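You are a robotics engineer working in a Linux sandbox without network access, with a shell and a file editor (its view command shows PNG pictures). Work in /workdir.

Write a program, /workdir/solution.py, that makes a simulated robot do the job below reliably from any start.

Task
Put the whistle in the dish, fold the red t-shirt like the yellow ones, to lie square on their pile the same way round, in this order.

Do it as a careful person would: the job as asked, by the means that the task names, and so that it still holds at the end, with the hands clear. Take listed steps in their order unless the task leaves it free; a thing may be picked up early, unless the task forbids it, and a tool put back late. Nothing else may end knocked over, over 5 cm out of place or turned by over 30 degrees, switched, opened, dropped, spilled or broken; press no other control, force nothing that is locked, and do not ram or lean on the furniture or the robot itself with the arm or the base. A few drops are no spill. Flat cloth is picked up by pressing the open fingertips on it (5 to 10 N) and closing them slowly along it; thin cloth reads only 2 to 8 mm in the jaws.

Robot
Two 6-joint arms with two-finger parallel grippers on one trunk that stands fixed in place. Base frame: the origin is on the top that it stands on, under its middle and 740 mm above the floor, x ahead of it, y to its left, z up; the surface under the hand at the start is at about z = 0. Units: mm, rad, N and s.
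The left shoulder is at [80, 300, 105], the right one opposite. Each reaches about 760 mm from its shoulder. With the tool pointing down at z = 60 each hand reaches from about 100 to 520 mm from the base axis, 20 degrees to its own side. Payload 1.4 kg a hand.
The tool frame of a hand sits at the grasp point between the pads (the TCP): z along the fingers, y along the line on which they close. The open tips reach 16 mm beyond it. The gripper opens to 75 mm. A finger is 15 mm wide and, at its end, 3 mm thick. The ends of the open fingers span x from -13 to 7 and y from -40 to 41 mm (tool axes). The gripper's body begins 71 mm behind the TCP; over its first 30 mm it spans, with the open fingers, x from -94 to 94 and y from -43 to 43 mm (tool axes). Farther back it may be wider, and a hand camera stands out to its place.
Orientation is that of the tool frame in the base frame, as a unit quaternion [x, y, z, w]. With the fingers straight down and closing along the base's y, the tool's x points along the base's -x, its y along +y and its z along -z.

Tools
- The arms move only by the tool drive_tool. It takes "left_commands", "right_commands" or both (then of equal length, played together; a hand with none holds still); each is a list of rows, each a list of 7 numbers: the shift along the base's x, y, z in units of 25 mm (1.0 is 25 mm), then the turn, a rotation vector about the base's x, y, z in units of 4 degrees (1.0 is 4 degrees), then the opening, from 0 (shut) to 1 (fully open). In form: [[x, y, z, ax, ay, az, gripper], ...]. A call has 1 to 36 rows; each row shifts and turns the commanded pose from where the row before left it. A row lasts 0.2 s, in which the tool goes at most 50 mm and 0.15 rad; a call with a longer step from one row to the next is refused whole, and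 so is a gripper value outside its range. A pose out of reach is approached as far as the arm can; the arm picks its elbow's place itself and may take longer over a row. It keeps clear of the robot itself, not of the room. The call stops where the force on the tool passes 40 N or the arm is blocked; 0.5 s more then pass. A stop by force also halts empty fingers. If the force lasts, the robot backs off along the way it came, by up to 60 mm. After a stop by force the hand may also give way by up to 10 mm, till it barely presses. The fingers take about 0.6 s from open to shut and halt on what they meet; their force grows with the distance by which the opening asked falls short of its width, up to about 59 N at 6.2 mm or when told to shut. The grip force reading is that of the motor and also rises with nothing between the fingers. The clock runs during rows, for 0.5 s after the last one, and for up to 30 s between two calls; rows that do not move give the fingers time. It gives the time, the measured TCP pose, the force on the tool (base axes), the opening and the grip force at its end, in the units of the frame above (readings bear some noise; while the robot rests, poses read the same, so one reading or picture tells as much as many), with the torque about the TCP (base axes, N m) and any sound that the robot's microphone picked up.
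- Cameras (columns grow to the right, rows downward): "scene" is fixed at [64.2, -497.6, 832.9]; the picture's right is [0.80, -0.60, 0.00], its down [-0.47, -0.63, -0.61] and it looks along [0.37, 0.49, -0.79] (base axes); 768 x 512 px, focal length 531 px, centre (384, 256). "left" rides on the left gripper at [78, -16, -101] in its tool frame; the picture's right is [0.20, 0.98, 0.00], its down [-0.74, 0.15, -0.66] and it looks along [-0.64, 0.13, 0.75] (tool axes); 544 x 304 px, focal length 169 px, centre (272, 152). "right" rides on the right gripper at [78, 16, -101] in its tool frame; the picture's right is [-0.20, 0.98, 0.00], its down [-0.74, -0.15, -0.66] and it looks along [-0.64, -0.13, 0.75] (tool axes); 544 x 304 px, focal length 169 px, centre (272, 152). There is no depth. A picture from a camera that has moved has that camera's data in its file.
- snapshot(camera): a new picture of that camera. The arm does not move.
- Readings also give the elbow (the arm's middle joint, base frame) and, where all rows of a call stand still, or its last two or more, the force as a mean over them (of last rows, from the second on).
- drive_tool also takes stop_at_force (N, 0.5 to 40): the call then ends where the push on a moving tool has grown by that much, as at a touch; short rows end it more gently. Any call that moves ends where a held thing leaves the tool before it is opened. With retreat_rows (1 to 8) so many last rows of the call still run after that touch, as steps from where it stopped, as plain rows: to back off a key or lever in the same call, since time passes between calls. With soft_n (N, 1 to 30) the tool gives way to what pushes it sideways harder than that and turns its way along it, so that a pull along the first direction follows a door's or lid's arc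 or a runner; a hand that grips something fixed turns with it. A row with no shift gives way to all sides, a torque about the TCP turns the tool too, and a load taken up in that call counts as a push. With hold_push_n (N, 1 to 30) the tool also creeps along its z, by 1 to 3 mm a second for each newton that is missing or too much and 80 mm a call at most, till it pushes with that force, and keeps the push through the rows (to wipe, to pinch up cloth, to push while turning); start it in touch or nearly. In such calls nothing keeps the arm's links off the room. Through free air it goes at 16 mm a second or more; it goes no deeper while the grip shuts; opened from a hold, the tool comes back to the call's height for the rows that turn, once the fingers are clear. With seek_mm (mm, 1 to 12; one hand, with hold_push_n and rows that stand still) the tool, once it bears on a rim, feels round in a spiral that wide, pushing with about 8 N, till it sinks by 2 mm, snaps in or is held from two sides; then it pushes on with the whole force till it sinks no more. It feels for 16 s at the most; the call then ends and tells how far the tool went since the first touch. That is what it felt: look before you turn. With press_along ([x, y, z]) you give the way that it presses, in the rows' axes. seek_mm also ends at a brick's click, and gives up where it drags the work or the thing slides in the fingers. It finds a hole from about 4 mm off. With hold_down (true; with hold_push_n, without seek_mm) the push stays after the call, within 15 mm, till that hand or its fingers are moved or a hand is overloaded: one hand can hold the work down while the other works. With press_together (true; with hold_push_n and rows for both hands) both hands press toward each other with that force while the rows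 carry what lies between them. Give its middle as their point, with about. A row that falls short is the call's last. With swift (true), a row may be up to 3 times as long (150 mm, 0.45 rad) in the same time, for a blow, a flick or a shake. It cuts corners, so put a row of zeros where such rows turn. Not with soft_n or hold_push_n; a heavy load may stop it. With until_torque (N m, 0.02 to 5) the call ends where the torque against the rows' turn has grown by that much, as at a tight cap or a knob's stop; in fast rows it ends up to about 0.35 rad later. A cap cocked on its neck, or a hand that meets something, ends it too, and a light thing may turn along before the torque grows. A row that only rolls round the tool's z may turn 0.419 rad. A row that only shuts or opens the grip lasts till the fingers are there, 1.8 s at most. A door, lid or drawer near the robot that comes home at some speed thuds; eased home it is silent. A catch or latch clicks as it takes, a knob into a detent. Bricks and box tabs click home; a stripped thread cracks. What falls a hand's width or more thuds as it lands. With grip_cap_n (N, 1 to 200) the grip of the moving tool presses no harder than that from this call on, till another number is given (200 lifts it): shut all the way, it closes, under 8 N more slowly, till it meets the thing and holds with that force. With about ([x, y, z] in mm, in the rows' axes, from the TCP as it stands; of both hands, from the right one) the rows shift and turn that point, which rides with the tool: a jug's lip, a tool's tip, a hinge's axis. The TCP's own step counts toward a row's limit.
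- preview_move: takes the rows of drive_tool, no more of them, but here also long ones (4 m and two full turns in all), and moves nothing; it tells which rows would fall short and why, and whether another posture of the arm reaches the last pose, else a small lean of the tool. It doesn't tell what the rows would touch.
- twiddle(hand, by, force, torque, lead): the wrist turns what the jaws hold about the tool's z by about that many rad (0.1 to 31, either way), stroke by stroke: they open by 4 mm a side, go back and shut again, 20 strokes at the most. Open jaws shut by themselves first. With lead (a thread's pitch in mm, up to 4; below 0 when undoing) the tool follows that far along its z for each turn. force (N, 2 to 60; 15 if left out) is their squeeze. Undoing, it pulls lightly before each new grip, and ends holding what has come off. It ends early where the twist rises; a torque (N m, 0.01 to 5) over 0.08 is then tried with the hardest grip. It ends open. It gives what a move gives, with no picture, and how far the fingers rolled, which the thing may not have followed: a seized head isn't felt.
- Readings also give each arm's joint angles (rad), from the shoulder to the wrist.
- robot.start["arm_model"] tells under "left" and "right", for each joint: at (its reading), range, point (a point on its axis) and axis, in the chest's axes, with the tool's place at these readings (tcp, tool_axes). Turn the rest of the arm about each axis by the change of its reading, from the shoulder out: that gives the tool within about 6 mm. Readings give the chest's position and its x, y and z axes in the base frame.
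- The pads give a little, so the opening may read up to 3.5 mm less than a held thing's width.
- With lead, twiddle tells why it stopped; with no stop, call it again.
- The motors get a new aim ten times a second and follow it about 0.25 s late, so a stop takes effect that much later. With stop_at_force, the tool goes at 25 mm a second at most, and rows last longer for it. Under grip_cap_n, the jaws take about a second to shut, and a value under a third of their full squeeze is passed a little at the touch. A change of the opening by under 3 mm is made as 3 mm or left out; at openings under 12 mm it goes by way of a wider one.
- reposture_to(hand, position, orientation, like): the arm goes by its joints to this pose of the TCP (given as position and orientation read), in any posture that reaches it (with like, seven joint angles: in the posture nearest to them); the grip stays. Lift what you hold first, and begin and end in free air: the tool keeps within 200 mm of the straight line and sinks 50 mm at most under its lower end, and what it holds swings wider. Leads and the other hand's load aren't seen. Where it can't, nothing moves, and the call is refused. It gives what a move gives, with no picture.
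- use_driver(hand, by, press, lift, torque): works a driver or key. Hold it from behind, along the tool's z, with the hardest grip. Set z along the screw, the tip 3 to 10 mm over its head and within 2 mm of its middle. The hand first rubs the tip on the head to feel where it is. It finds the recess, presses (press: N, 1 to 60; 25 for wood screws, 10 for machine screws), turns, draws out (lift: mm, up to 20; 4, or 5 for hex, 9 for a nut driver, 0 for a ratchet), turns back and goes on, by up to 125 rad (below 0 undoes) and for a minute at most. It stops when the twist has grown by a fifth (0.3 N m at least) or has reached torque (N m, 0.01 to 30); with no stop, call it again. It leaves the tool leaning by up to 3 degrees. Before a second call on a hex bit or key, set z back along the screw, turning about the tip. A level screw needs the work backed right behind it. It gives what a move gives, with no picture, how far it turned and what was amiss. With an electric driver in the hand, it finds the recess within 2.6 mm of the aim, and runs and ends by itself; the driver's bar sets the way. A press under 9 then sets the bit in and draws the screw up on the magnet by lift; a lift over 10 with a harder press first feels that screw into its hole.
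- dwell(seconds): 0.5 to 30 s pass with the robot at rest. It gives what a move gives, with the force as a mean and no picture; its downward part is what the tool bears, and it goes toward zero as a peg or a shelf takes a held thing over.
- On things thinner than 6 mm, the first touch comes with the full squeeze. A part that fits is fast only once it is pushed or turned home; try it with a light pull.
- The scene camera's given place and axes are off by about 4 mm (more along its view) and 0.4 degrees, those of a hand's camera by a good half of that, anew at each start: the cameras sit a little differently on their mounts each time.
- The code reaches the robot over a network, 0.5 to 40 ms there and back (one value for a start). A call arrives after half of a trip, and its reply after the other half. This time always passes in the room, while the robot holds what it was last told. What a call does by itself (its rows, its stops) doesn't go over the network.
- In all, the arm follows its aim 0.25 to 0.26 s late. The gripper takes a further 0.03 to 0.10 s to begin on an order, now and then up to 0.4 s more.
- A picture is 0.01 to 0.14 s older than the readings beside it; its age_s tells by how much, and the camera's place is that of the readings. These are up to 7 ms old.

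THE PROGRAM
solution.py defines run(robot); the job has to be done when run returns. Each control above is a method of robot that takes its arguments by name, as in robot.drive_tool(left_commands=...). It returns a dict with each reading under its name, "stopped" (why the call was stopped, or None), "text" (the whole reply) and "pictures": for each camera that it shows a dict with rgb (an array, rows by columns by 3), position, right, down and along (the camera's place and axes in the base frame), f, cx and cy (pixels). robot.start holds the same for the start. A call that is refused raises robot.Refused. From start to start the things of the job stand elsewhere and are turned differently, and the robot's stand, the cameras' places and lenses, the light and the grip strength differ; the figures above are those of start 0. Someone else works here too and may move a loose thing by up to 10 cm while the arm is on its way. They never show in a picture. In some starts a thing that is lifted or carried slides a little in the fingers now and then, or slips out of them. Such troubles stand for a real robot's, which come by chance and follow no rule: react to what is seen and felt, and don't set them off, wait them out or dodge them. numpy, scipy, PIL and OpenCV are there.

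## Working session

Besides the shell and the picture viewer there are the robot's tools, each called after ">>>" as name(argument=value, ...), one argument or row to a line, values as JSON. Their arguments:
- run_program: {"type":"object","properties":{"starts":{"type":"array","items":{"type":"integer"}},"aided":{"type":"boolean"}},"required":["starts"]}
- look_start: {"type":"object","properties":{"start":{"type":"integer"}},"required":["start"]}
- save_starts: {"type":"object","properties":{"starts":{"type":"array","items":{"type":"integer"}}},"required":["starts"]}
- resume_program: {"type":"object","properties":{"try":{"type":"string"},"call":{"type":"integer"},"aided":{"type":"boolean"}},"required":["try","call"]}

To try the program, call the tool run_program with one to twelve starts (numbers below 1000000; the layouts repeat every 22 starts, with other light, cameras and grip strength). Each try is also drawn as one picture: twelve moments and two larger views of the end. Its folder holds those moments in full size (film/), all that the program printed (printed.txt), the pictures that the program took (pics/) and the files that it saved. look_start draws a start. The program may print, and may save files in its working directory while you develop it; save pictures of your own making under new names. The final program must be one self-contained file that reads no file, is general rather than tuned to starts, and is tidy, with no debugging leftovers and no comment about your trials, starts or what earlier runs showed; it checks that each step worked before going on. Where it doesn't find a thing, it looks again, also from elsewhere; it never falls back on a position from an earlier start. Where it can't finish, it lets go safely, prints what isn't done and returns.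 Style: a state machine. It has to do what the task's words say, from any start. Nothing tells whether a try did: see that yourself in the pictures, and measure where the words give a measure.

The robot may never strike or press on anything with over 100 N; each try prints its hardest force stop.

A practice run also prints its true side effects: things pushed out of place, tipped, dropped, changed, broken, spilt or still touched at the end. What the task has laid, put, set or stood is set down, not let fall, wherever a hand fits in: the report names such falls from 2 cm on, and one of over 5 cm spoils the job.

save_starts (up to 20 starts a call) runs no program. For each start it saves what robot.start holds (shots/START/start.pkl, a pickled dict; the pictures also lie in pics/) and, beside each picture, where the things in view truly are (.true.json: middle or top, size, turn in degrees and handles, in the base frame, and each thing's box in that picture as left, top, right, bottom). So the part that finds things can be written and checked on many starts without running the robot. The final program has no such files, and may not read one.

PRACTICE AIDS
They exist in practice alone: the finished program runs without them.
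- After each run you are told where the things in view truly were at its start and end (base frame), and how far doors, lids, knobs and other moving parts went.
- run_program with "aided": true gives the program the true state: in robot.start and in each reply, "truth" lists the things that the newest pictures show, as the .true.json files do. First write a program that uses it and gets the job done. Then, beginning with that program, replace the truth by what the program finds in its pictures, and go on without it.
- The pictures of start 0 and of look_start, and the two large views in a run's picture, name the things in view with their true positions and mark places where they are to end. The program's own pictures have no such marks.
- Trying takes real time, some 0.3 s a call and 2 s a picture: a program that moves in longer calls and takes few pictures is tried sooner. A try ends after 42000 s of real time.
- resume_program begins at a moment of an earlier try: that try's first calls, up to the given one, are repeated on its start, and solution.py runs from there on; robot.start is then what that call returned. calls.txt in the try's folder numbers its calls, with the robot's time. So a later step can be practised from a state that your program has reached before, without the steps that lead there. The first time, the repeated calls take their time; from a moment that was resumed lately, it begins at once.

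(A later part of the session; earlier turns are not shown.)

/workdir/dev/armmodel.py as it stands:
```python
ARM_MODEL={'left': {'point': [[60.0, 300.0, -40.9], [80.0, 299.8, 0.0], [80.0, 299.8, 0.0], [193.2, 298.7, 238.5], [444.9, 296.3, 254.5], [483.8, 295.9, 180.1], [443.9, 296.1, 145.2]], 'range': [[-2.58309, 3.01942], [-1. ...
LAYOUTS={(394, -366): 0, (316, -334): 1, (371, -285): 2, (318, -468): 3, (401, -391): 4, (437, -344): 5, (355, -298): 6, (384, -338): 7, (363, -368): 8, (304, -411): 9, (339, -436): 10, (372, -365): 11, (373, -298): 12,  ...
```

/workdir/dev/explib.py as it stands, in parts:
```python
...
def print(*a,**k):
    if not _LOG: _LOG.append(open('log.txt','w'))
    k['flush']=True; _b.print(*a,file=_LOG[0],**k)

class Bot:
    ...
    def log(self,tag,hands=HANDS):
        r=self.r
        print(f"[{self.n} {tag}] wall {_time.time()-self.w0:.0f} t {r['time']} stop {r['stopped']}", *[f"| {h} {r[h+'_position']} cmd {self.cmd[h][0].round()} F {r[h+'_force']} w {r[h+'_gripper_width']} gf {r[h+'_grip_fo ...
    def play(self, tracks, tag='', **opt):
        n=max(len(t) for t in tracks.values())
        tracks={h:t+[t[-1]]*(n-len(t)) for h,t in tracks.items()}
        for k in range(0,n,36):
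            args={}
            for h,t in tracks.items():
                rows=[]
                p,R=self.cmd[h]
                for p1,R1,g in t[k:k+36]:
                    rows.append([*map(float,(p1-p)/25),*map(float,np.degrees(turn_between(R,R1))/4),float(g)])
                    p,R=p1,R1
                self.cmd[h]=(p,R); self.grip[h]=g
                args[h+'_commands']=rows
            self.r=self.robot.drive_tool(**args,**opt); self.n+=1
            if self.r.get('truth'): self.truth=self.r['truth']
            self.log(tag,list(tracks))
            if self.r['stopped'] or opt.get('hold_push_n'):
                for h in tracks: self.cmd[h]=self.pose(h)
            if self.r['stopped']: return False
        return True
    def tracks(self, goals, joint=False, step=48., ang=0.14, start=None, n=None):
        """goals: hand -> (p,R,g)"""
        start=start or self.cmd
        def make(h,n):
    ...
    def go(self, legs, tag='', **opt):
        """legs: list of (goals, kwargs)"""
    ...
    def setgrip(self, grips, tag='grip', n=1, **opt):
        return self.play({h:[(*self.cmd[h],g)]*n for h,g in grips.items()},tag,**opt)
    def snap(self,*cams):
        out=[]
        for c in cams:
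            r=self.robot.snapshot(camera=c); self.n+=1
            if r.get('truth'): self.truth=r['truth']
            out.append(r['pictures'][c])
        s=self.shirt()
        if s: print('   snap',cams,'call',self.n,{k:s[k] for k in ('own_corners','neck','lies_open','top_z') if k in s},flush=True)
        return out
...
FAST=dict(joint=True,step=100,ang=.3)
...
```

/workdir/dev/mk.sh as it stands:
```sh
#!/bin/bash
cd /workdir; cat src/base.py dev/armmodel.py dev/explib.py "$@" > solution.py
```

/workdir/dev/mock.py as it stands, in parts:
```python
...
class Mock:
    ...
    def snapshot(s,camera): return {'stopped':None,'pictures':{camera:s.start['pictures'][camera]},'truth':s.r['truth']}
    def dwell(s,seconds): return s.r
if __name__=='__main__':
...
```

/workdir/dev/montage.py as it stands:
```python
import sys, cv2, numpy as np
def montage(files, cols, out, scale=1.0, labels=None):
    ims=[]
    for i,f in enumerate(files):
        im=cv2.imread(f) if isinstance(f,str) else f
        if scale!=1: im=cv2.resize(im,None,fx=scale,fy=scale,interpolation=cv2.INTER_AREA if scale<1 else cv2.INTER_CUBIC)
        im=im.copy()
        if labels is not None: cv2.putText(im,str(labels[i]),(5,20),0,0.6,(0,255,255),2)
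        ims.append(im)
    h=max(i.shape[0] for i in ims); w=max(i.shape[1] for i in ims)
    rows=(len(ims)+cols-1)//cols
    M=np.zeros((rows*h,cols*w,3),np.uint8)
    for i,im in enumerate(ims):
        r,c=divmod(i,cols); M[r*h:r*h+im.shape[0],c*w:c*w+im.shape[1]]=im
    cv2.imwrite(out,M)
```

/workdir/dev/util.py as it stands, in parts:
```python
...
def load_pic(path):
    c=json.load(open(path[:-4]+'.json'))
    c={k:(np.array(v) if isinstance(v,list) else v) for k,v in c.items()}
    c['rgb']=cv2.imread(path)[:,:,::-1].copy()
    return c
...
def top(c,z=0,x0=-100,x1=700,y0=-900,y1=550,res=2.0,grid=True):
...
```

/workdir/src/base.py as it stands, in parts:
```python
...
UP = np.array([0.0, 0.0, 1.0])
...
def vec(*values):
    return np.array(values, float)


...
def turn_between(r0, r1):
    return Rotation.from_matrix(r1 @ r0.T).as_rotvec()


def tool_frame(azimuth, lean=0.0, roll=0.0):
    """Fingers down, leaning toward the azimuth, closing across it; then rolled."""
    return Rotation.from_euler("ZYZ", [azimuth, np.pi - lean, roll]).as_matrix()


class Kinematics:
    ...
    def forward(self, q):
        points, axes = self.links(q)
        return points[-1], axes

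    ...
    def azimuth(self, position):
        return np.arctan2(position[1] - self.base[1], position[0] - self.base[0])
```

View /workdir/dev/m0.png

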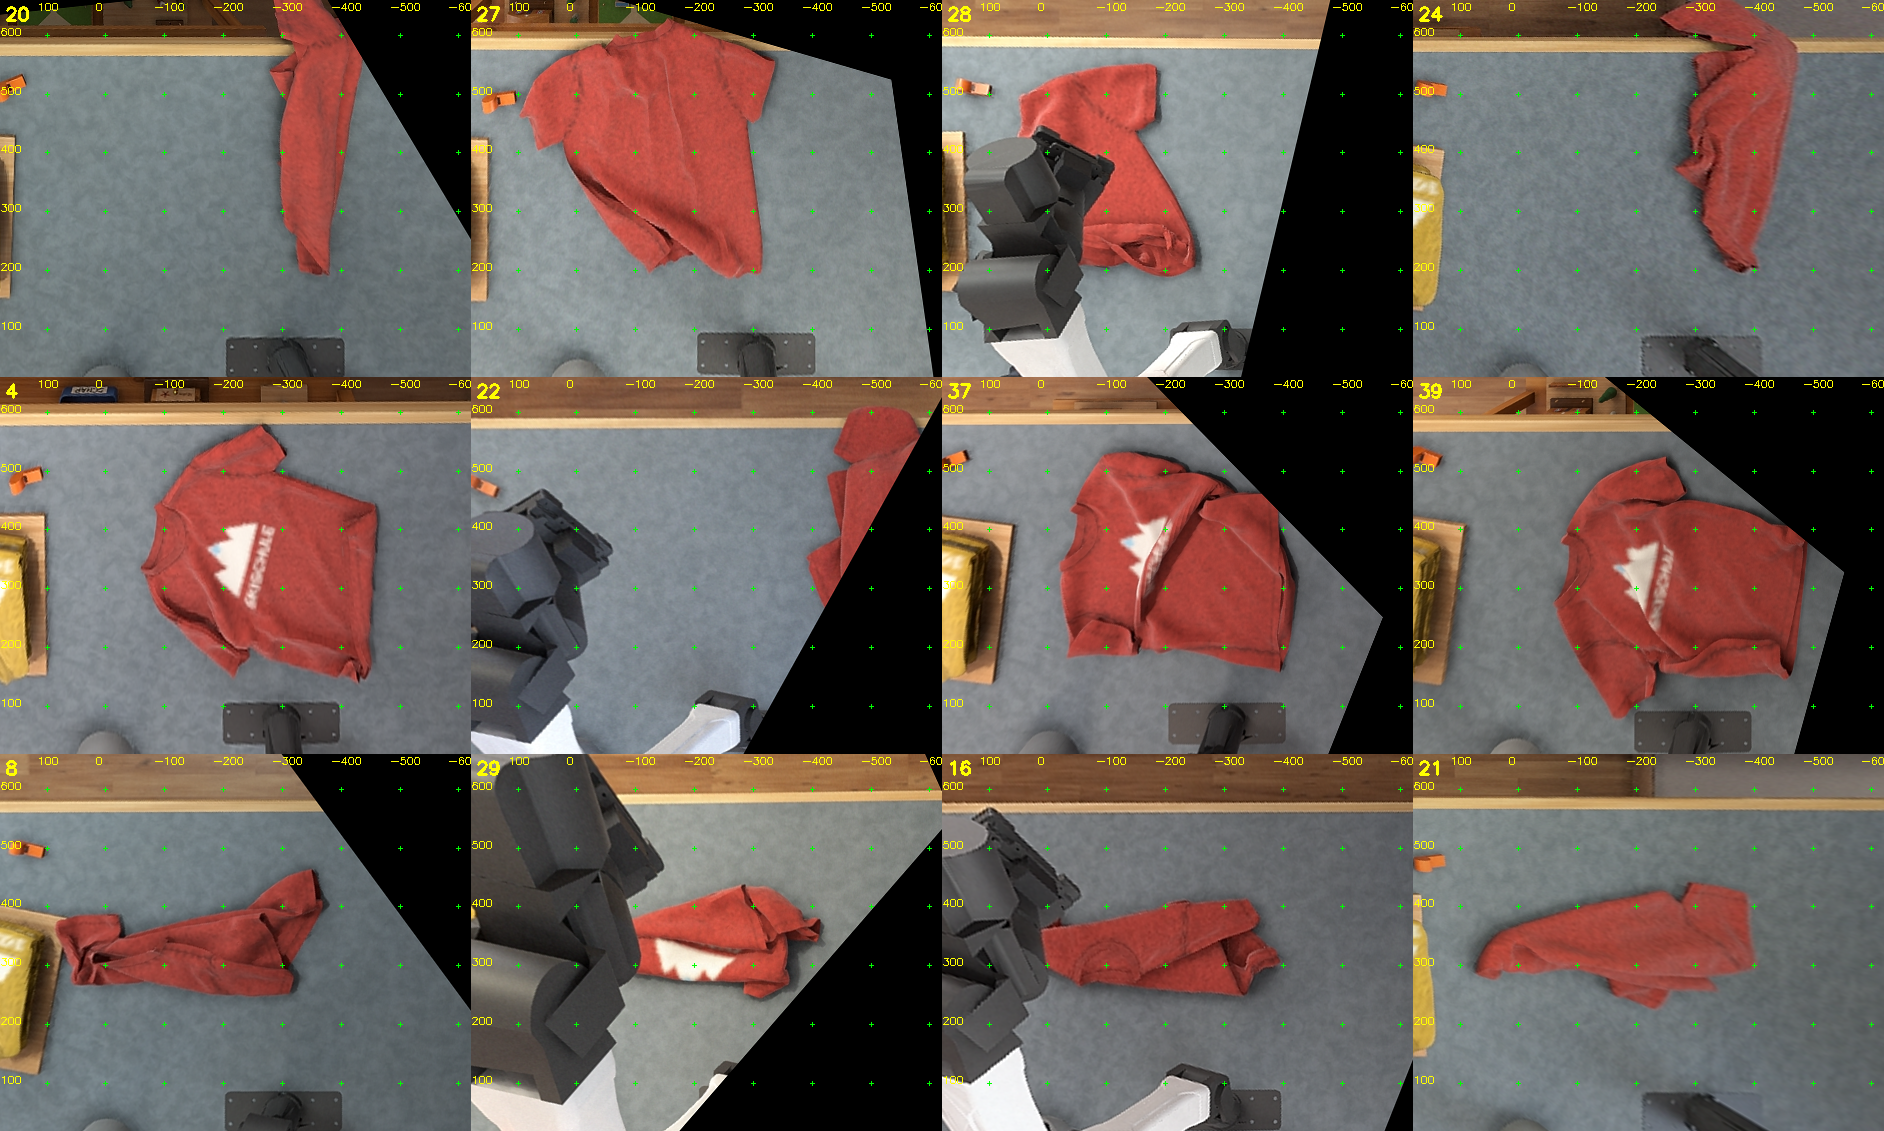

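```bash
cd /workdir; python3 -c "
import sys; sys.path.insert(0,'dev')
from util import *
L=lambda i,c='scene':load_pic(sorted(glob.glob(f'runs/006_start{i}/pics/*_{c}.png'))[-1])
A=[top(L(4),z=3,x0=100,x1=620,y0=-520,y1=0,res=.8),top(L(27),z=3,x0=130,x1=650,y0=-400,y1=120,res=.8),top(L(20),z=50,x0=100,x1=620,y0=0,y1=520,res=.8),
top(L(4,'left'),z=3,x0=100,x1=620,y0=-520,y1=0,res=.8),top(L(4,'right'),z=3,x0=100,x1=620,y0=-520,y1=0,res=.8),top(L(39),z=3,x0=60,x1=580,y0=-520,y1=0,res=.8)]
montage(A,3,'dev/m0.png',1)
"
```

```text
(no output)
```

View /workdir/dev/m0.png

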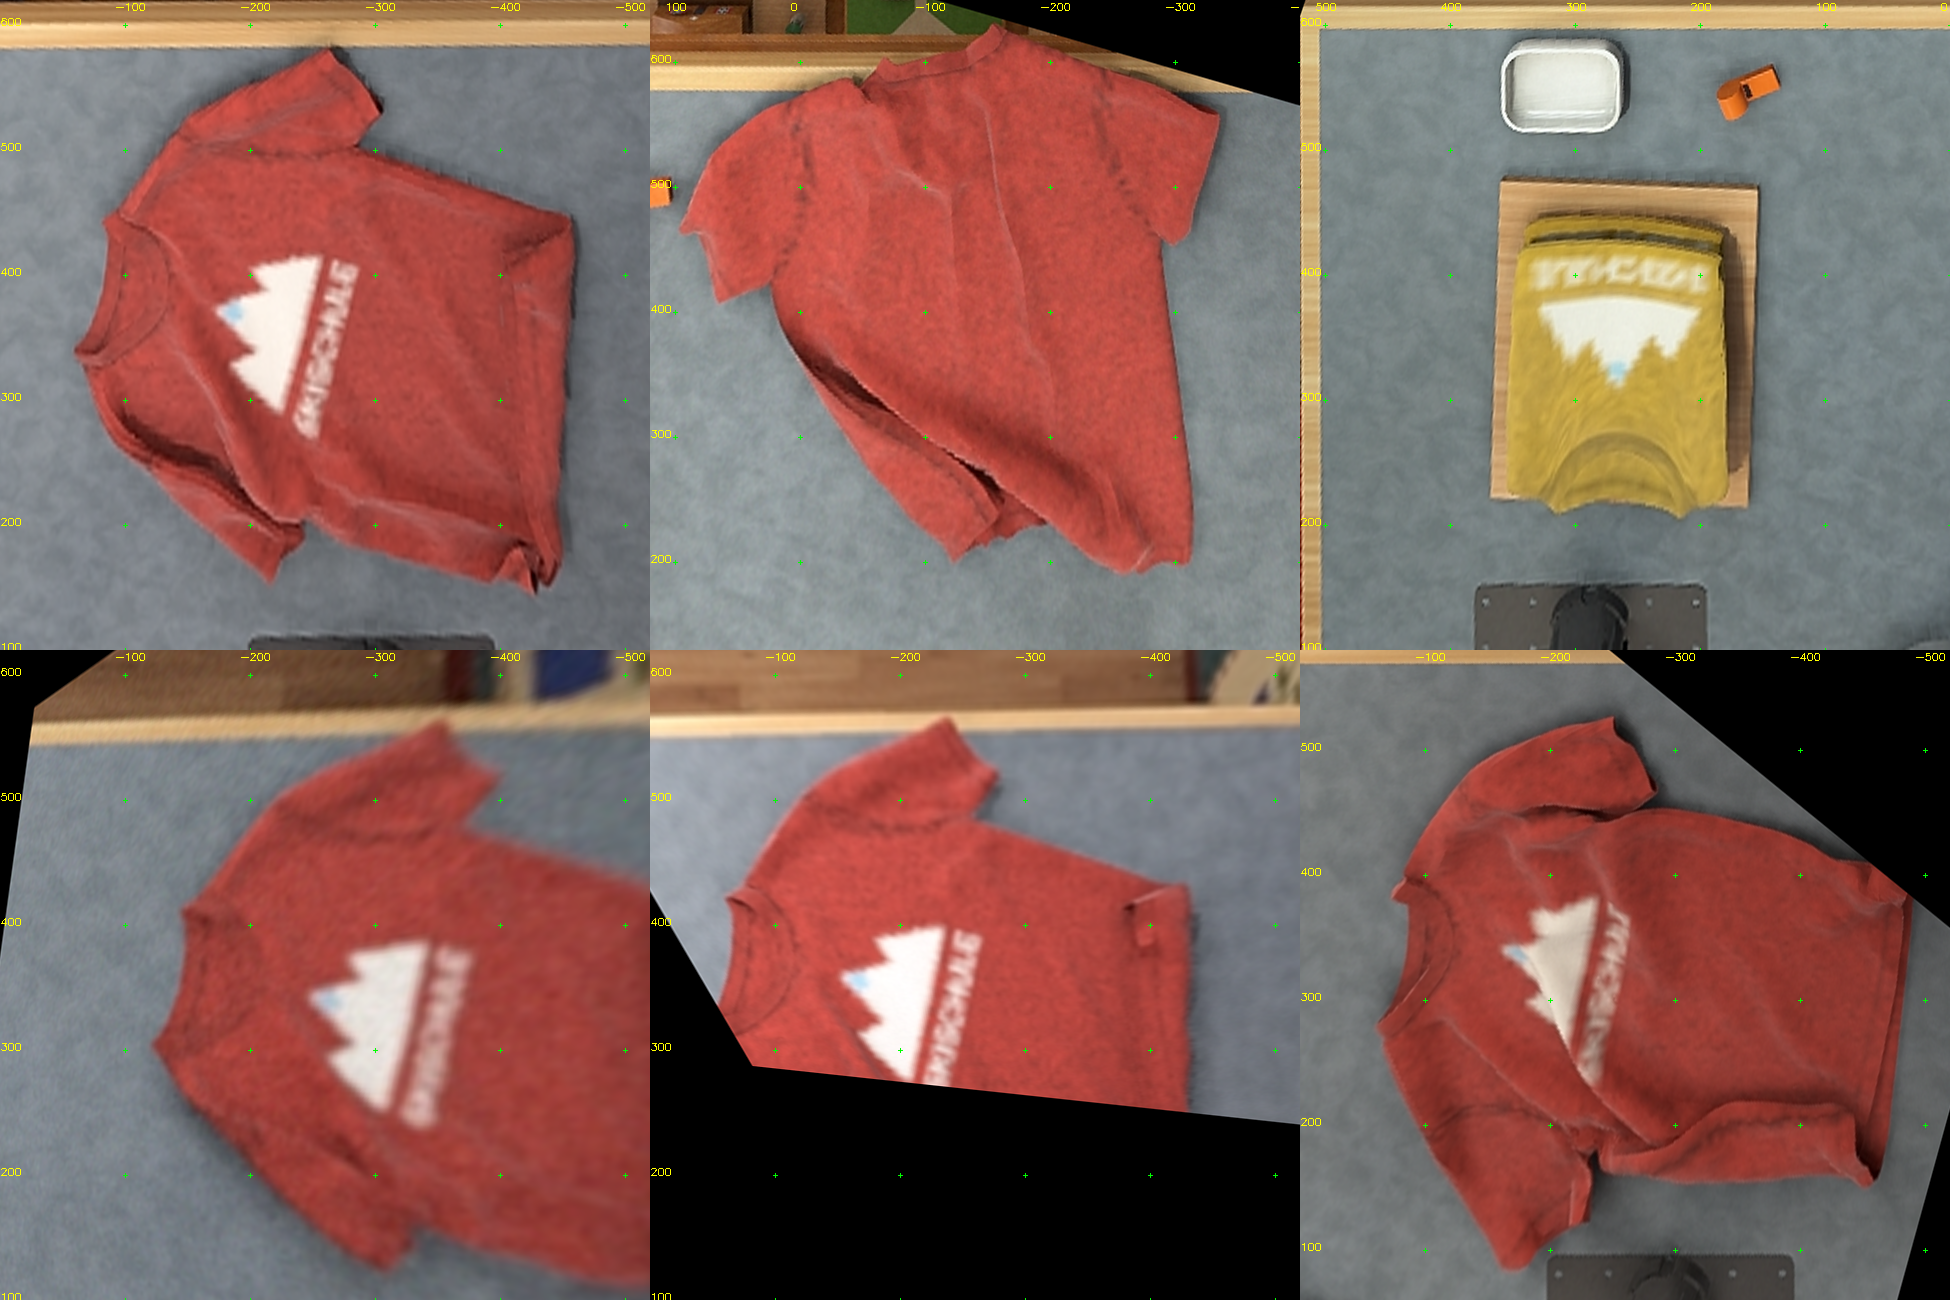

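```bash
cd /workdir; grep -v snap runs/006_start8/log.txt | cut -c1-170; grep -v snap runs/006_start4/log.txt | tail -6| cut -c1-170;  python3 -c "
import sys; sys.path.insert(0,'dev')
from util import *
F=[]
for i in [8,29,16]:
    R=sorted(glob.glob(f'runs/006_start{i}/pics/*_right.png')); F+=R[2:5]
montage(F,3,'dev/m0.png',1)
"
```

```text
began 18:29:42
8 chain 50
[1 view] wall 3 t 3.2 stop None | right [238.5, -204.5, 437.5] cmd [ 236. -203.  442.] F [0.1, -1.1, -1.4] w 75.0 gf 0.0 | left [199.6, 110.1, 577.9] cmd [201. 112. 577.]
[5 over] wall 7 t 5.7 stop None | right [366.3, -364.6, 175.7] cmd [ 363. -368.  173.] F [-0.5, 0.3, 0.4] w 30.0 gf 0.0 | left [254.6, 139.7, 252.0] cmd [251. 139. 250.] 
[6 down] wall 23 t 6.8 stop None | right [363.5, -368.7, 65.1] cmd [ 363. -368.   63.] F [1.3, -0.2, 1.2] w 30.0 gf 0.0
[7 grip] wall 194 t 12.3 stop None | right [362.2, -368.3, 63.7] cmd [ 363. -368.   63.] F [0.4, -0.2, 0.0] w 2.4 gf 11.4
[8 lift] wall 248 t 14.4 stop None | right [332.3, -453.8, 554.1] cmd [ 330. -450.  560.] F [-0.2, 0.7, -2.6] w 2.4 gf 11.1
[10 lay] wall 344 t 18.8 stop None | right [327.8, 31.5, 39.1] cmd [330.  40.  40.] F [-1.7, -1.6, 0.8] w 2.4 gf 11.8
[11 grip] wall 366 t 19.7 stop None | right [328.2, 32.3, 40.3] cmd [330.  40.  40.] F [-1.4, -1.8, -0.8] w 37.4 gf 0.1
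[12 off] wall 386 t 20.8 stop None | right [331.9, 37.7, 140.4] cmd [330.  40. 140.] F [-1.4, -2.0, -1.5] w 37.4 gf 0.1
[13 view] wall 388 t 23.3 stop None | right [238.0, -205.5, 441.6] cmd [ 236. -203.  442.] F [0.4, 1.7, -1.9] w 37.4 gf 0.0 | left [200.8, 111.4, 575.1] cmd [201. 112. 57
tip [ 352. -378.] [ 352.51785714 -364.88095238]
[17 above] wall 392 t 25.1 stop None | right [354.9, -360.6, 88.6] cmd [ 353. -365.   85.] F [1.7, 0.8, 0.9] w 37.4 gf 0.1
[19 down] wall 406 t 26.2 stop None | right [353.9, -361.1, 21.0] cmd [ 353. -365.   16.] F [0.7, 0.0, 2.3] w 37.4 gf 0.3
[20 pinch] wall 481 t 28.7 stop None | right [354.1, -359.7, 19.3] cmd [ 353. -365.   16.] F [0.4, 0.3, 6.4] w 3.8 gf 37.7
[22 lift] wall 542 t 30.9 stop None | right [333.2, -451.0, 543.6] cmd [ 330. -450.  560.] F [-0.8, 1.9, -2.6] w 3.6 gf 37.2
[24 lay] wall 626 t 35.0 stop None | right [324.9, 29.5, 29.3] cmd [330.  40.  40.] F [-2.4, -2.6, 0.6] w 3.6 gf 36.6
[25 grip] wall 641 t 35.9 stop None | right [326.1, 31.3, 27.3] cmd [330.  40.  40.] F [-0.9, -0.1, 0.3] w 37.6 gf 0.0
[26 off] wall 658 t 37.0 stop None | right [328.7, 33.3, 115.4] cmd [330.  40. 140.] F [-0.9, -0.8, -0.9] w 37.6 gf 0.0
[27 view] wall 662 t 39.2 stop None | right [237.8, -209.2, 429.2] cmd [ 236. -203.  442.] F [0.0, 1.2, -1.7] w 37.6 gf 0.0 | left [200.7, 111.5, 575.1] cmd [201. 112. 57
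tip [ 400. -368.] [ 402.05574913 -353.58188153]
[22 spread] wall 498 t 25.2 stop None | right [382.3, -425.9, 498.4] cmd [ 380. -450.  500.] F [0.0, 5.1, -0.2] w 4.0 gf 19.4 | left [373.2, -10.5, 496.8] cmd [380.  10. 
[24 start] wall 526 t 26.8 stop None | right [577.8, -416.4, 450.6] cmd [ 580. -431.  450.] F [-2.0, 1.3, -0.7] w 3.6 gf 17.6 | left [567.6, -21.5, 449.0] cmd [580.  -9. 
[26 lay] wall 597 t 30.8 stop None | right [193.9, -420.3, 70.1] cmd [ 150. -431.   30.] F [2.9, 0.5, 2.9] w 3.5 gf 17.3 | left [176.1, -22.5, 56.0] cmd [150.  -9.  30.] 
[28 grip] wall 620 t 32.2 stop None | left [174.4, -13.4, 53.6] cmd [150.  -9.  30.] F [0.6, -1.8, 0.0] w 29.8 gf 0.1 | right [194.9, -416.2, 69.5] cmd [ 150. -431.   30.
[29 off] wall 628 t 33.3 stop None | right [183.1, -410.9, 160.7] cmd [ 138. -414.  126.] F [0.2, -0.3, -1.4] w 30.5 gf 0.0 | left [167.1, 12.7, 142.9] cmd [144.  10. 126
[30 view] wall 629 t 35.5 stop None | right [279.1, -209.4, 479.5] cmd [ 236. -203.  442.] F [0.3, 0.5, -1.3] w 30.5 gf 0.0 | left [228.3, 111.3, 595.4] cmd [201. 112. 57
```

View /workdir/dev/m0.png

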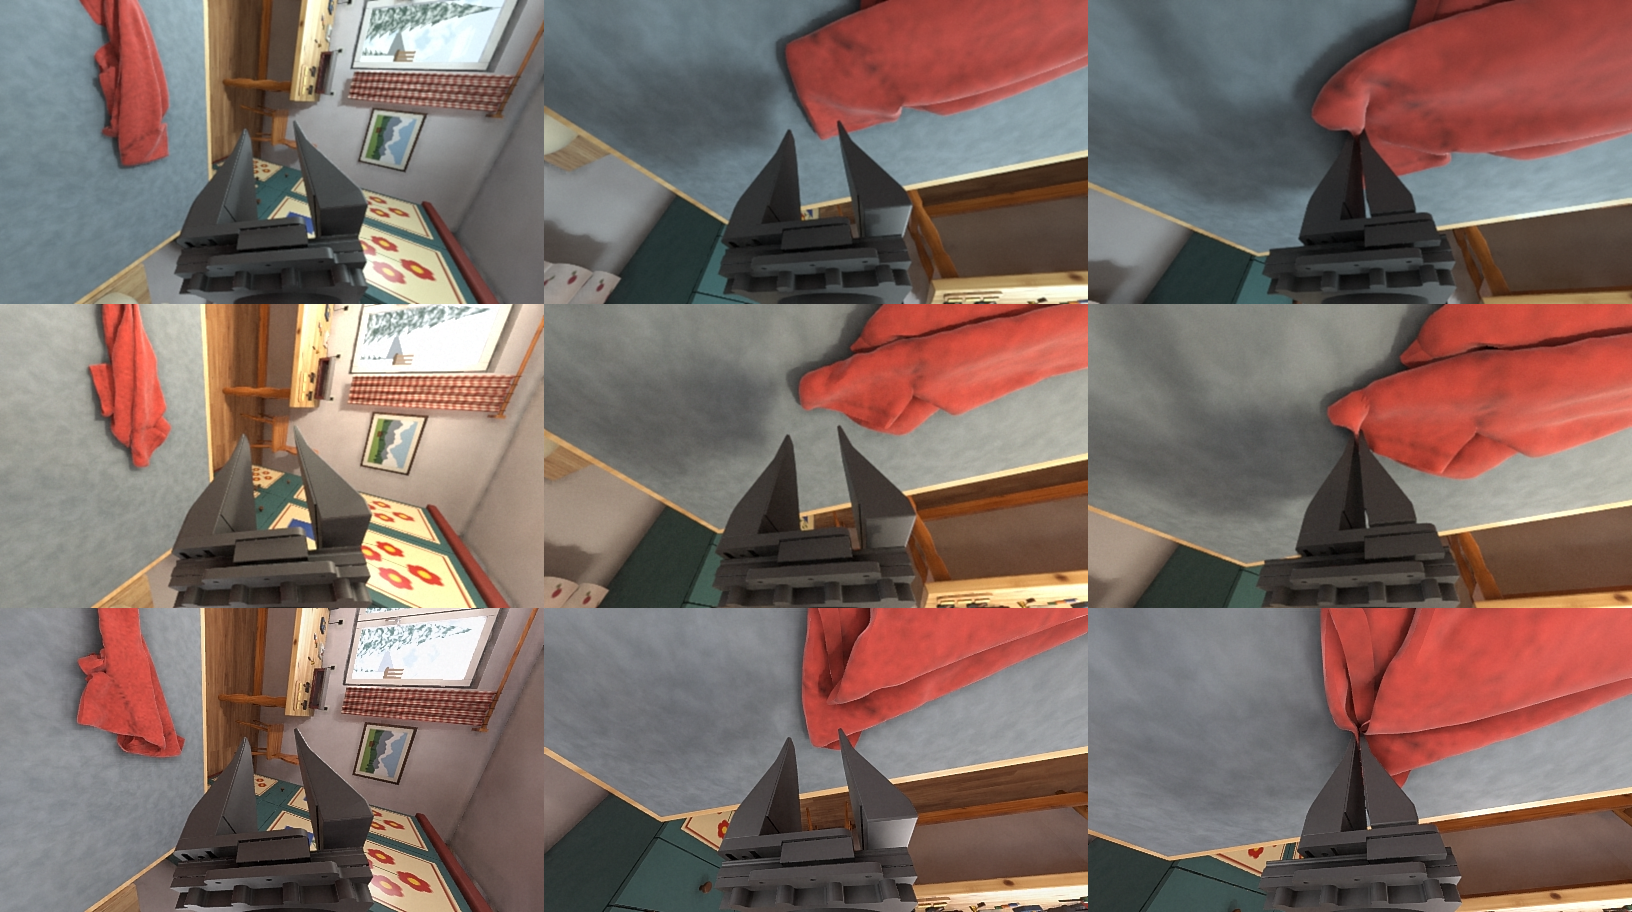

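```bash
cd /workdir; python3 - <<'E'
s=open('dev/explib.py').read()
s=s.replace("            self.log(tag,list(tracks))\n","""            self.log(tag,list(tracks))
            extra=[l for l in self.r['text'].split('\\n') if not l.startswith(('left_','right_','time','chest')) and 'joints allow' not in l]
            if extra: print('   TEXT',extra)
            if any('short' in l for l in extra):
                for h in tracks: self.cmd[h]=self.pose(h)
                return False
""")
s=s.replace("            out.append(r['pictures'][c])","            out.append(r['pictures'][c])\n            import json; json.dump({k:v for k,v in self.r.items() if k not in ('pictures','text','arm_model','truth')}|{'truth':self.truth},open(f'state_{self.n+1:03d}.json','w'))")
open('dev/explib.py','w').write(s)
E
cat > dev/exp4.py <<'E'
def run(robot):
    b=Bot(robot)
    print(robot.start['text'])
    K=b.kin
    def both(pl,pr,tag):
        b.go([({'left':(*pl,.5),'right':(*pr,.5)},FAST)],tag,swift=True)
    park=(K['left'].forward(vec(1.3,-.3,1.0,1.3,0,0)),K['right'].forward(vec(-1.3,-.3,1.0,1.3,0,0)))
    up=(K['left'].forward(vec(0,0,1.2,1.3,0,0)),K['right'].forward(vec(0,0,1.2,1.3,0,0)))
    both(*up,'up'); b.snap('scene','left','right')
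    both(*park,'park'); b.snap('scene')
    both(*up,'up'); b.snap('left','right')
    for ql,qr in [((-1.44,-0.36,0.91,1.18,-0.5,1.97),(-0.16,-0.51,1.22,1.44,-0.56,1.22)),
                  ((-1.2,-0.2,1.1,1.4,-0.3,1.6),(-0.87,0.09,0.93,1.45,-0.82,1.62)),
                  ((-.53,-0.04,1.28,0.84,0.57,-1.77),(-0.12,-0.68,1.47,1.34,-0.07,-1.75)),
                  ((-.3,-0.2,1.1,1.4,0.5,-1.5),(0.8,-0.3,1.1,1.4,0.5,-1.6))]:
        both(K['left'].forward(vec(*ql)),K['right'].forward(vec(*qr)),'view'); b.snap('left','right')
    both(*up,'up')
    def pose(h,x,y,z,lean,roll): 
        p=vec(x,y,z); return p,tool_frame(K[h].azimuth(p),np.radians(lean),np.radians(roll))
    for L,R in [((400,50,150,25,0),(450,-400,150,15,0)),((400,50,150,25,80),(450,-400,150,15,80)),((400,50,150,25,-80),(450,-400,150,15,-80)),
                ((480,-60,130,45,0),(220,-450,130,5,0)),((200,-50,130,10,0),(220,-450,130,5,-80)),((200,-50,130,10,80),(220,-450,130,5,80))]:
        both(pose('left',*L),pose('right',*R),'low'); b.snap('left','right')
    both(*up,'up')
    for h,pts in (('right',[(450,-150,0),(170,-450,0),(200,-100,0),(450,-60,25)]),('left',[(480,-50,30),(180,-60,0),(330,-80,10)])):
        for x,y,lean in pts:
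            p,R=pose(h,x,y,130,lean+8,0)
            b.go([({h:(p,R,.5)},FAST)],'over',swift=True)
            p,R=pose(h,x,y,70,lean,0)
            b.go([({h:(p,R,.5)},FAST)],'above',swift=True); b.snap(h)
            b.go([({h:(p-UP*48,R,.5)},{})],'down')
            b.setgrip({h:.5},'press',n=3,hold_push_n=6); b.snap(h,'scene')
            b.setgrip({h:.5},'press',n=3,hold_push_n=6)
            p,R=pose(h,x,y,130,lean+8,0)
            b.go([({h:(p,R,.5)},FAST)],'over',swift=True)
        both(*up,'up')
    # self-collision previews near the right base
    for x,y in [(150,-430),(130,-400),(130,-450),(170,-380),(200,-300),(130,-200)]:
        for lean,roll in [(0,0),(20,0),(0,90),(0,-90),(-15,0)]:
            p,R=pose('right',x,y,20,lean,roll)
            p0,R0=b.cmd['right']; p1,R1=pose('right',x+40,y,140,max(lean,10),roll)
            rows=[[*((p1-p0)/25),*(np.degrees(turn_between(R0,R1))/4),.5],[*((p-p1)/25),*(np.degrees(turn_between(R1,R))/4),.5]]
            r=robot.preview_move(right_commands=[list(map(float,x)) for x in rows])
            print('preview',x,y,lean,roll,r['text'].replace('\n',' / ')[:300])
E
sed -i "s/    def dwell(s,seconds): return s.r/    def dwell(s,seconds): return s.r\n    def preview_move(s,**k): return {'text':'ok'}/" dev/mock.py
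dev/mk.sh dev/exp4.py; python3 dev/mock.py 20 | grep -E "WARN|===|Error|Trace"
```

```text
=== start 20
```

>>> run_program(
  starts=[3,9,26,8],
  aided=true,
)

```text
start 3: the program ran to its end; ended at 77 s after 136 calls; force stops 0; side effects: none; picture: runs/007_start3/film.png
truly, at the start (base frame, mm): whistle middle [435.0, 11.0, 11.0], turned 66.0 degrees; dish top [466.0, 142.0, 4.0], turned 92.0 degrees; red t-shirt middle [318.0, -468.0, 28.0], its own corners (two of the hem, then the upper outer ends) [[312.0, -408.0, 36.0], [341.0, -457.0, 1.0], [317.0, -523.0, 1.0], [263.0, -375.0, 15.0]], the middle of its top edge [258.0, -478.0, 2.0], 20% lying open; dish middle [466.0, 142.0, 9.0], turned 92.0 degrees; folded yellow t-shirt middle [262.0, 121.0, 39.0], turned 92.0 degrees; folded yellow t-shirt middle [256.0, 123.0, 18.0], turned 91.0 degrees; laundry board middle [261.0, 123.0, 4.0], turned 92.0 degrees
truly, at the end (base frame, mm): whistle middle [435.0, 11.0, 11.0], turned 66.0 degrees; dish top [466.0, 142.0, 4.0], turned 92.0 degrees; red t-shirt middle [318.0, -468.0, 28.0], its own corners (two of the hem, then the upper outer ends) [[312.0, -408.0, 36.0], [341.0, -457.0, 1.0], [317.0, -523.0, 1.0], [263.0, -375.0, 15.0]], the middle of its top edge [258.0, -478.0, 2.0], 20% lying open; folded yellow t-shirt middle [262.0, 121.0, 39.0], turned 92.0 degrees; dish middle [466.0, 142.0, 9.0], turned 92.0 degrees; folded yellow t-shirt middle [256.0, 123.0, 18.0], turned 91.0 degrees; laundry board middle [261.0, 123.0, 4.0], turned 92.0 degrees

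start 9: the program ran to its end; ended at 77 s after 136 calls; force stops 1, the hardest at 40 N; side effects: none; picture: runs/007_start9/film.png
truly, at the start (base frame, mm): whistle middle [445.0, 59.0, 11.0], turned 94.0 degrees; dish top [462.0, 223.0, 4.0], turned 87.0 degrees; red t-shirt middle [304.0, -411.0, 28.0], its own corners (two of the hem, then the upper outer ends) [[321.0, -353.0, 36.0], [330.0, -409.0, 1.0], [283.0, -461.0, 1.0], [288.0, -304.0, 15.0]], the middle of its top edge [245.0, -398.0, 2.0], 20% lying open; dish middle [462.0, 223.0, 9.0], turned 87.0 degrees; folded yellow t-shirt middle [255.0, 109.0, 39.0], turned 84.0 degrees; folded yellow t-shirt middle [253.0, 117.0, 18.0], turned 83.0 degrees; laundry board middle [254.0, 111.0, 4.0], turned 83.0 degrees
truly, at the end (base frame, mm): whistle middle [445.0, 59.0, 11.0], turned 94.0 degrees; dish top [462.0, 223.0, 4.0], turned 87.0 degrees; red t-shirt middle [304.0, -411.0, 28.0], its own corners (two of the hem, then the upper outer ends) [[321.0, -353.0, 36.0], [330.0, -409.0, 1.0], [283.0, -461.0, 1.0], [288.0, -305.0, 15.0]], the middle of its top edge [245.0, -398.0, 2.0], 20% lying open; dish middle [462.0, 223.0, 9.0], turned 87.0 degrees; folded yellow t-shirt middle [255.0, 109.0, 39.0], turned 84.0 degrees; folded yellow t-shirt middle [253.0, 117.0, 18.0], turned 83.0 degrees; laundry board middle [254.0, 111.0, 4.0], turned 83.0 degrees

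start 26: the program ran to its end; ended at 78 s after 136 calls; force stops 2, the hardest at 41 N; side effects: none; picture: runs/007_start26/film.png
truly, at the start (base frame, mm): whistle middle [488.0, 130.0, 11.0], turned 105.0 degrees; dish top [506.0, 265.0, 4.0], turned -18.0 degrees; red t-shirt middle [401.0, -391.0, 28.0], its own corners (two of the hem, then the upper outer ends) [[405.0, -331.0, 36.0], [426.0, -384.0, 1.0], [391.0, -445.0, 1.0], [363.0, -290.0, 15.0]], the middle of its top edge [341.0, -391.0, 2.0], 20% lying open; dish middle [506.0, 265.0, 9.0], turned -18.0 degrees; folded yellow t-shirt middle [289.0, 207.0, 39.0], turned 91.0 degrees; folded yellow t-shirt middle [285.0, 209.0, 18.0], turned 90.0 degrees; laundry board middle [288.0, 208.0, 4.0], turned 91.0 degrees
truly, at the end (base frame, mm): whistle middle [488.0, 130.0, 11.0], turned 105.0 degrees; dish top [506.0, 265.0, 4.0], turned -18.0 degrees; red t-shirt middle [401.0, -391.0, 28.0], its own corners (two of the hem, then the upper outer ends) [[405.0, -331.0, 36.0], [426.0, -384.0, 1.0], [391.0, -445.0, 1.0], [363.0, -290.0, 15.0]], the middle of its top edge [341.0, -391.0, 2.0], 20% lying open; folded yellow t-shirt middle [289.0, 207.0, 39.0], turned 91.0 degrees; folded yellow t-shirt middle [285.0, 209.0, 18.0], turned 90.0 degrees; dish middle [506.0, 265.0, 9.0], turned -18.0 degrees; laundry board middle [288.0, 208.0, 4.0], turned 91.0 degrees

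start 8: the program ran to its end; ended at 76 s after 136 calls; force stops 0; side effects: none; picture: runs/007_start8/film.png
truly, at the start (base frame, mm): whistle middle [510.0, 130.0, 11.0], turned 76.0 degrees; dish top [491.0, 267.0, 4.0], turned -97.0 degrees; red t-shirt middle [363.0, -368.0, 28.0], its own corners (two of the hem, then the upper outer ends) [[357.0, -308.0, 36.0], [386.0, -357.0, 1.0], [361.0, -422.0, 1.0], [309.0, -275.0, 15.0]], the middle of its top edge [303.0, -378.0, 2.0], 20% lying open; dish middle [491.0, 267.0, 9.0], turned -97.0 degrees; folded yellow t-shirt middle [282.0, 194.0, 39.0], turned 79.0 degrees; folded yellow t-shirt middle [280.0, 204.0, 18.0], turned 79.0 degrees; laundry board middle [281.0, 196.0, 4.0], turned 79.0 degrees
truly, at the end (base frame, mm): whistle middle [510.0, 130.0, 11.0], turned 76.0 degrees; dish top [491.0, 267.0, 4.0], turned -97.0 degrees; red t-shirt middle [363.0, -368.0, 28.0], its own corners (two of the hem, then the upper outer ends) [[357.0, -308.0, 36.0], [386.0, -357.0, 1.0], [361.0, -422.0, 1.0], [309.0, -275.0, 15.0]], the middle of its top edge [303.0, -378.0, 2.0], 20% lying open; folded yellow t-shirt middle [282.0, 194.0, 39.0], turned 79.0 degrees; dish middle [491.0, 267.0, 9.0], turned -97.0 degrees; folded yellow t-shirt middle [280.0, 204.0, 18.0], turned 79.0 degrees; laundry board middle [281.0, 196.0, 4.0], turned 79.0 degrees
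```

```bash
cd /workdir/runs; grep -E "press|TEXT" 007_start9/log.txt | cut -c1-200;  grep preview 007_start9/log.txt | cut -c1-220; for s in 3 26 8; do grep press 007_start$s/log.txt | awk '{printf "%s ", $13}'; echo; done
```

```text
[46 press] wall 44 t 33.6 stop None | right [453.8, -143.1, 19.6] cmd [ 450. -150.   22.] F [0.0, 0.2, 1.4] w 38.1 gf 0.1
[49 press] wall 46 t 34.8 stop None | right [454.1, -142.5, 16.2] cmd [ 454. -143.   20.] F [2.4, 1.1, 5.4] w 37.8 gf 0.1
[55 press] wall 75 t 40.1 stop None | right [170.6, -453.8, 16.9] cmd [ 170. -450.   22.] F [1.9, -0.3, 6.4] w 38.1 gf 0.0
[58 press] wall 96 t 41.2 stop None | right [170.6, -453.8, 16.9] cmd [ 171. -454.   17.] F [0.1, -0.3, 7.8] w 38.1 gf 0.0
[64 press] wall 119 t 47.0 stop None | right [201.5, -92.7, 17.3] cmd [ 200. -100.   22.] F [-0.2, -0.1, 5.6] w 38.1 gf 0.0
[67 press] wall 121 t 48.1 stop None | right [201.6, -92.7, 17.2] cmd [202. -93.  17.] F [-0.5, 0.0, 6.1] w 38.1 gf 0.1
   TEXT ['stops so far: 1, the hardest at 40 N', 'stopped in row 2 (right hand): the force on the tool passed its limit at 40 N (the readings are from after the stop); the commanded pose is now the me
[73 press] wall 127 t 53.3 stop None | right [453.4, -60.2, 26.5] cmd [454. -60.  27.] F [-1.1, -1.3, 4.5] w 37.8 gf 0.1
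   TEXT ['stops so far: 1, the hardest at 40 N']
[76 press] wall 129 t 54.4 stop None | right [453.3, -60.5, 25.9] cmd [453. -60.  26.] F [-2.8, -2.2, 2.8] w 37.8 gf 0.0
   TEXT ['stops so far: 1, the hardest at 40 N']
   TEXT ['stops so far: 1, the hardest at 40 N']
   TEXT ['stops so far: 1, the hardest at 40 N']
   TEXT ['stops so far: 1, the hardest at 40 N']
   TEXT ['stops so far: 1, the hardest at 40 N']
   TEXT ['stops so far: 1, the hardest at 40 N']
[83 press] wall 135 t 61.0 stop None | left [484.8, -54.2, 14.9] cmd [480. -50.  22.] F [0.0, 0.2, 0.6] w 38.1 gf 0.0
   TEXT ['stops so far: 1, the hardest at 40 N']
[86 press] wall 137 t 62.2 stop None | left [486.6, -56.1, 11.3] cmd [485. -54.  15.] F [-4.0, 3.4, 1.2] w 38.1 gf 0.1
   TEXT ['stops so far: 1, the hardest at 40 N']
   TEXT ['stops so far: 1, the hardest at 40 N']
   TEXT ['stops so far: 1, the hardest at 40 N']
   TEXT ['stops so far: 1, the hardest at 40 N']
   TEXT ['stops so far: 1, the hardest at 40 N']
[92 press] wall 142 t 67.0 stop None | left [181.7, -64.8, 21.2] cmd [180. -60.  22.] F [1.2, -1.9, 6.5] w 37.8 gf 0.0
   TEXT ['stops so far: 1, the hardest at 40 N']
[95 press] wall 145 t 68.2 stop None | left [181.7, -64.8, 21.2] cmd [182. -65.  21.] F [0.9, -1.8, 7.5] w 37.8 gf 0.0
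   TEXT ['stops so far: 1, the hardest at 40 N']
   TEXT ['stops so far: 1, the hardest at 40 N']
   TEXT ['stops so far: 1, the hardest at 40 N']
   TEXT ['stops so far: 1, the hardest at 40 N']
   TEXT ['stops so far: 1, the hardest at 40 N']
[101 press] wall 149 t 72.9 stop None | left [330.8, -78.5, 18.3] cmd [330. -80.  22.] F [0.0, -0.9, 4.2] w 38.1 gf 0.0
   TEXT ['stops so far: 1, the hardest at 40 N']
[104 press] wall 152 t 74.0 stop None | left [330.6, -78.6, 18.2] cmd [331. -78.  18.] F [0.9, -1.7, 5.9] w 38.1 gf 0.1
   TEXT ['stops so far: 1, the hardest at 40 N']
   TEXT ['stops so far: 1, the hardest at 40 N']
   TEXT ['stops so far: 1, the hardest at 40 N']
preview 150 -430 0 0 right hand would fall short: row 2 (row 2: the arm would meet the robot's body; short by 18.0 mm and 0.035 rad; no clear posture reaches the last pose from here; it does with the tool turned by [-0.1
preview 150 -430 20 0 right hand would fall short: row 2 (row 2: the arm would meet the robot's body; short by 76.0 mm and 0.105 rad; no clear posture reaches the last pose from here; it does with the tool turned by [-0.
preview 150 -430 0 90 every row is in reach
preview 150 -430 0 -90 every row is in reach
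preview 150 -430 -15 0 every row is in reach
preview 130 -400 0 0 right hand would fall short: row 2 (row 2: the arm would meet the robot's body; short by 73.0 mm and 0.157 rad; no clear posture reaches the last pose from here; it does with the tool turned by [-0.2
preview 130 -400 20 0 right hand would fall short: row 2 (row 2: the arm would meet the robot's body; short by 103.0 mm and 0.175 rad; no clear posture reaches the last pose from here; it does with the tool turned by [-0
preview 130 -400 0 90 right hand would fall short: row 2 (row 2: the arm would meet the robot's body; short by 26.0 mm and 0.052 rad; no clear posture reaches the last pose from here; it does with the tool turned by [0.4
preview 130 -400 0 -90 every row is in reach
preview 130 -400 -15 0 right hand would fall short: row 2 (row 2: the arm would meet the robot's body; short by 48.0 mm and 0.192 rad; no clear posture reaches the last pose from here; it does with the tool turned by [-0
preview 130 -450 0 0 every row is in reach
preview 130 -450 20 0 right hand would fall short: row 2 (row 2: the arm would meet the robot's body; short by 73.0 mm and 0.122 rad; no clear posture reaches the last pose from here; it does with the tool turned by [-0.
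preview 130 -450 0 90 every row is in reach
preview 130 -450 0 -90 every row is in reach
preview 130 -450 -15 0 every row is in reach
preview 170 -380 0 0 right hand would fall short: row 2 (row 2: the arm would meet the robot's body; short by 54.0 mm and 0.087 rad; no clear posture reaches the last pose from here; it does with the tool turned by [-0.0
preview 170 -380 20 0 right hand would fall short: row 2 (row 2: the arm would meet the robot's body; short by 91.0 mm and 0.087 rad; no clear posture reaches the last pose from here; it does with the tool turned by [-0.
preview 170 -380 0 90 every row is in reach
preview 170 -380 0 -90 every row is in reach
preview 170 -380 -15 0 every row is in reach
preview 200 -300 0 0 right hand would fall short: row 2 (row 2: the arm would meet the robot's body; short by 47.0 mm and 0.052 rad; no clear posture reaches the last pose from here; it does with the tool turned by [-0.1
preview 200 -300 20 0 right hand would fall short: row 2 (row 2: the arm would meet the robot's body; short by 86.0 mm and 0.0 rad; no clear posture reaches the last pose from here; it does with the tool turned by [-0.34
preview 200 -300 0 90 every row is in reach
preview 200 -300 0 -90 every row is in reach
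preview 200 -300 -15 0 every row is in reach
preview 130 -200 0 0 right hand would fall short: row 2 (row 2: the arm would meet the robot's body; short by 76.0 mm and 0.157 rad; no clear posture reaches the last pose from here; it does with the tool turned by [-0.2
preview 130 -200 20 0 right hand would fall short: row 2 (row 2: the arm would meet the robot's body; short by 107.0 mm and 0.175 rad; no clear posture reaches the last pose from here)
preview 130 -200 0 90 every row is in reach
preview 130 -200 0 -90 right hand would fall short: row 2 (row 2: the arm would meet the robot's body; short by 28.0 mm and 0.07 rad; no clear posture reaches the last pose from here; it does with the tool turned by [-0.
preview 130 -200 -15 0 right hand would fall short: row 2 (row 2: the arm would meet the robot's body; short by 48.0 mm and 0.192 rad; no clear posture reaches the last pose from here; it does with the tool turned by [-0
22.8] 16.7] 18.6] 18.6] 18.3] 18.3] 13.1] 13.0] 18.5] 11.1] 19.9] 19.8] 17.1] 17.1] 
20.8] 15.9] 20.3] 20.2] 18.0] 17.9] 14.8] 14.7] 23.9] 23.6] 21.1] 20.9] 21.6] 21.7] 
21.4] 16.6] 17.5] 17.5] 17.2] 17.2] 17.6] 17.5] 18.8] 18.7] 22.4] 22.4] 21.4] 21.4] 
```

```bash
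cd /workdir/runs; for s in 9 26; do grep -B2 "stopped in" 007_start$s/log.txt | cut -c1-420; done; cd ..;  python3 -c "
import sys; sys.path.insert(0,'dev')
from util import *
F=[f'runs/007_start9/pics/{n}' for n in sorted(os.listdir('runs/007_start9/pics')) if n.endswith('png') and n[:3] in ('072','075','076','085','086','007')]
print(F); montage(F,3,'dev/m0.png',.7)
"
```

```text
[70 above] wall 124 t 50.9 stop None | right [453.2, -61.4, 60.4] cmd [450. -60.  70.] F [-0.6, 0.7, -0.5] w 38.1 gf 0.1
   snap ('right',) call 71 {'own_corners': [[321.0, -353.0, 36.0], [330.0, -409.0, 1.0], [283.0, -461.0, 1.0], [288.0, -305.0, 15.0]], 'neck': [245.0, -398.0, 2.0], 'lies_open': 0.2, 'top_z': 85.0}
[72 down] wall 126 t 52.1 stop stopped in row 2 (right hand): the force on the tool passed its limit at 40 N (the readings are from after the stop); the commanded pose is now the measured one | right [453.5, -60.4, 26.9] cmd [450. -60.  22.] F [0.9, -0.5, 4.6] w 37.8 gf 0.0
   TEXT ['stops so far: 1, the hardest at 40 N', 'stopped in row 2 (right hand): the force on the tool passed its limit at 40 N (the readings are from after the stop); the commanded pose is now the measured one']
[52 above] wall 48 t 38.0 stop None | right [168.5, -452.5, 61.6] cmd [ 170. -450.   70.] F [0.2, 1.3, 1.9] w 38.0 gf 0.0
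   snap ('right',) call 53 {'own_corners': [[405.0, -331.0, 36.0], [426.0, -384.0, 1.0], [391.0, -445.0, 1.0], [363.0, -290.0, 15.0]], 'neck': [341.0, -391.0, 2.0], 'lies_open': 0.2, 'top_z': 85.0}
[54 down] wall 49 t 39.1 stop stopped in row 1 (right hand): the force on the tool passed its limit at 40 N (the readings are from after the stop); the commanded pose is now the measured one | right [167.4, -452.6, 20.6] cmd [ 170. -450.   22.] F [0.2, -0.5, 3.0] w 38.0 gf 0.2
   TEXT ['stops so far: 1, the hardest at 40 N', 'stopped in row 1 (right hand): the force on the tool passed its limit at 40 N (the readings are from after the stop); the commanded pose is now the measured one']
--
   TEXT ['stops so far: 1, the hardest at 40 N']
   snap ('left',) call 90 {'own_corners': [[405.0, -331.0, 36.0], [426.0, -384.0, 1.0], [391.0, -445.0, 1.0], [363.0, -290.0, 15.0]], 'neck': [341.0, -391.0, 2.0], 'lies_open': 0.2, 'top_z': 85.0}
[91 down] wall 81 t 66.3 stop stopped in row 1 (left hand): the force on the tool passed its limit at 41 N (the readings are from after the stop); the commanded pose is now the measured one | left [182.1, -63.4, 21.2] cmd [180. -60.  22.] F [0.8, -1.8, 4.8] w 38.0 gf 0.0
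   TEXT ['stops so far: 2, the hardest at 41 N', 'stopped in row 1 (left hand): the force on the tool passed its limit at 41 N (the readings are from after the stop); the commanded pose is now the measured one']
['runs/007_start9/pics/072_right.png']
```

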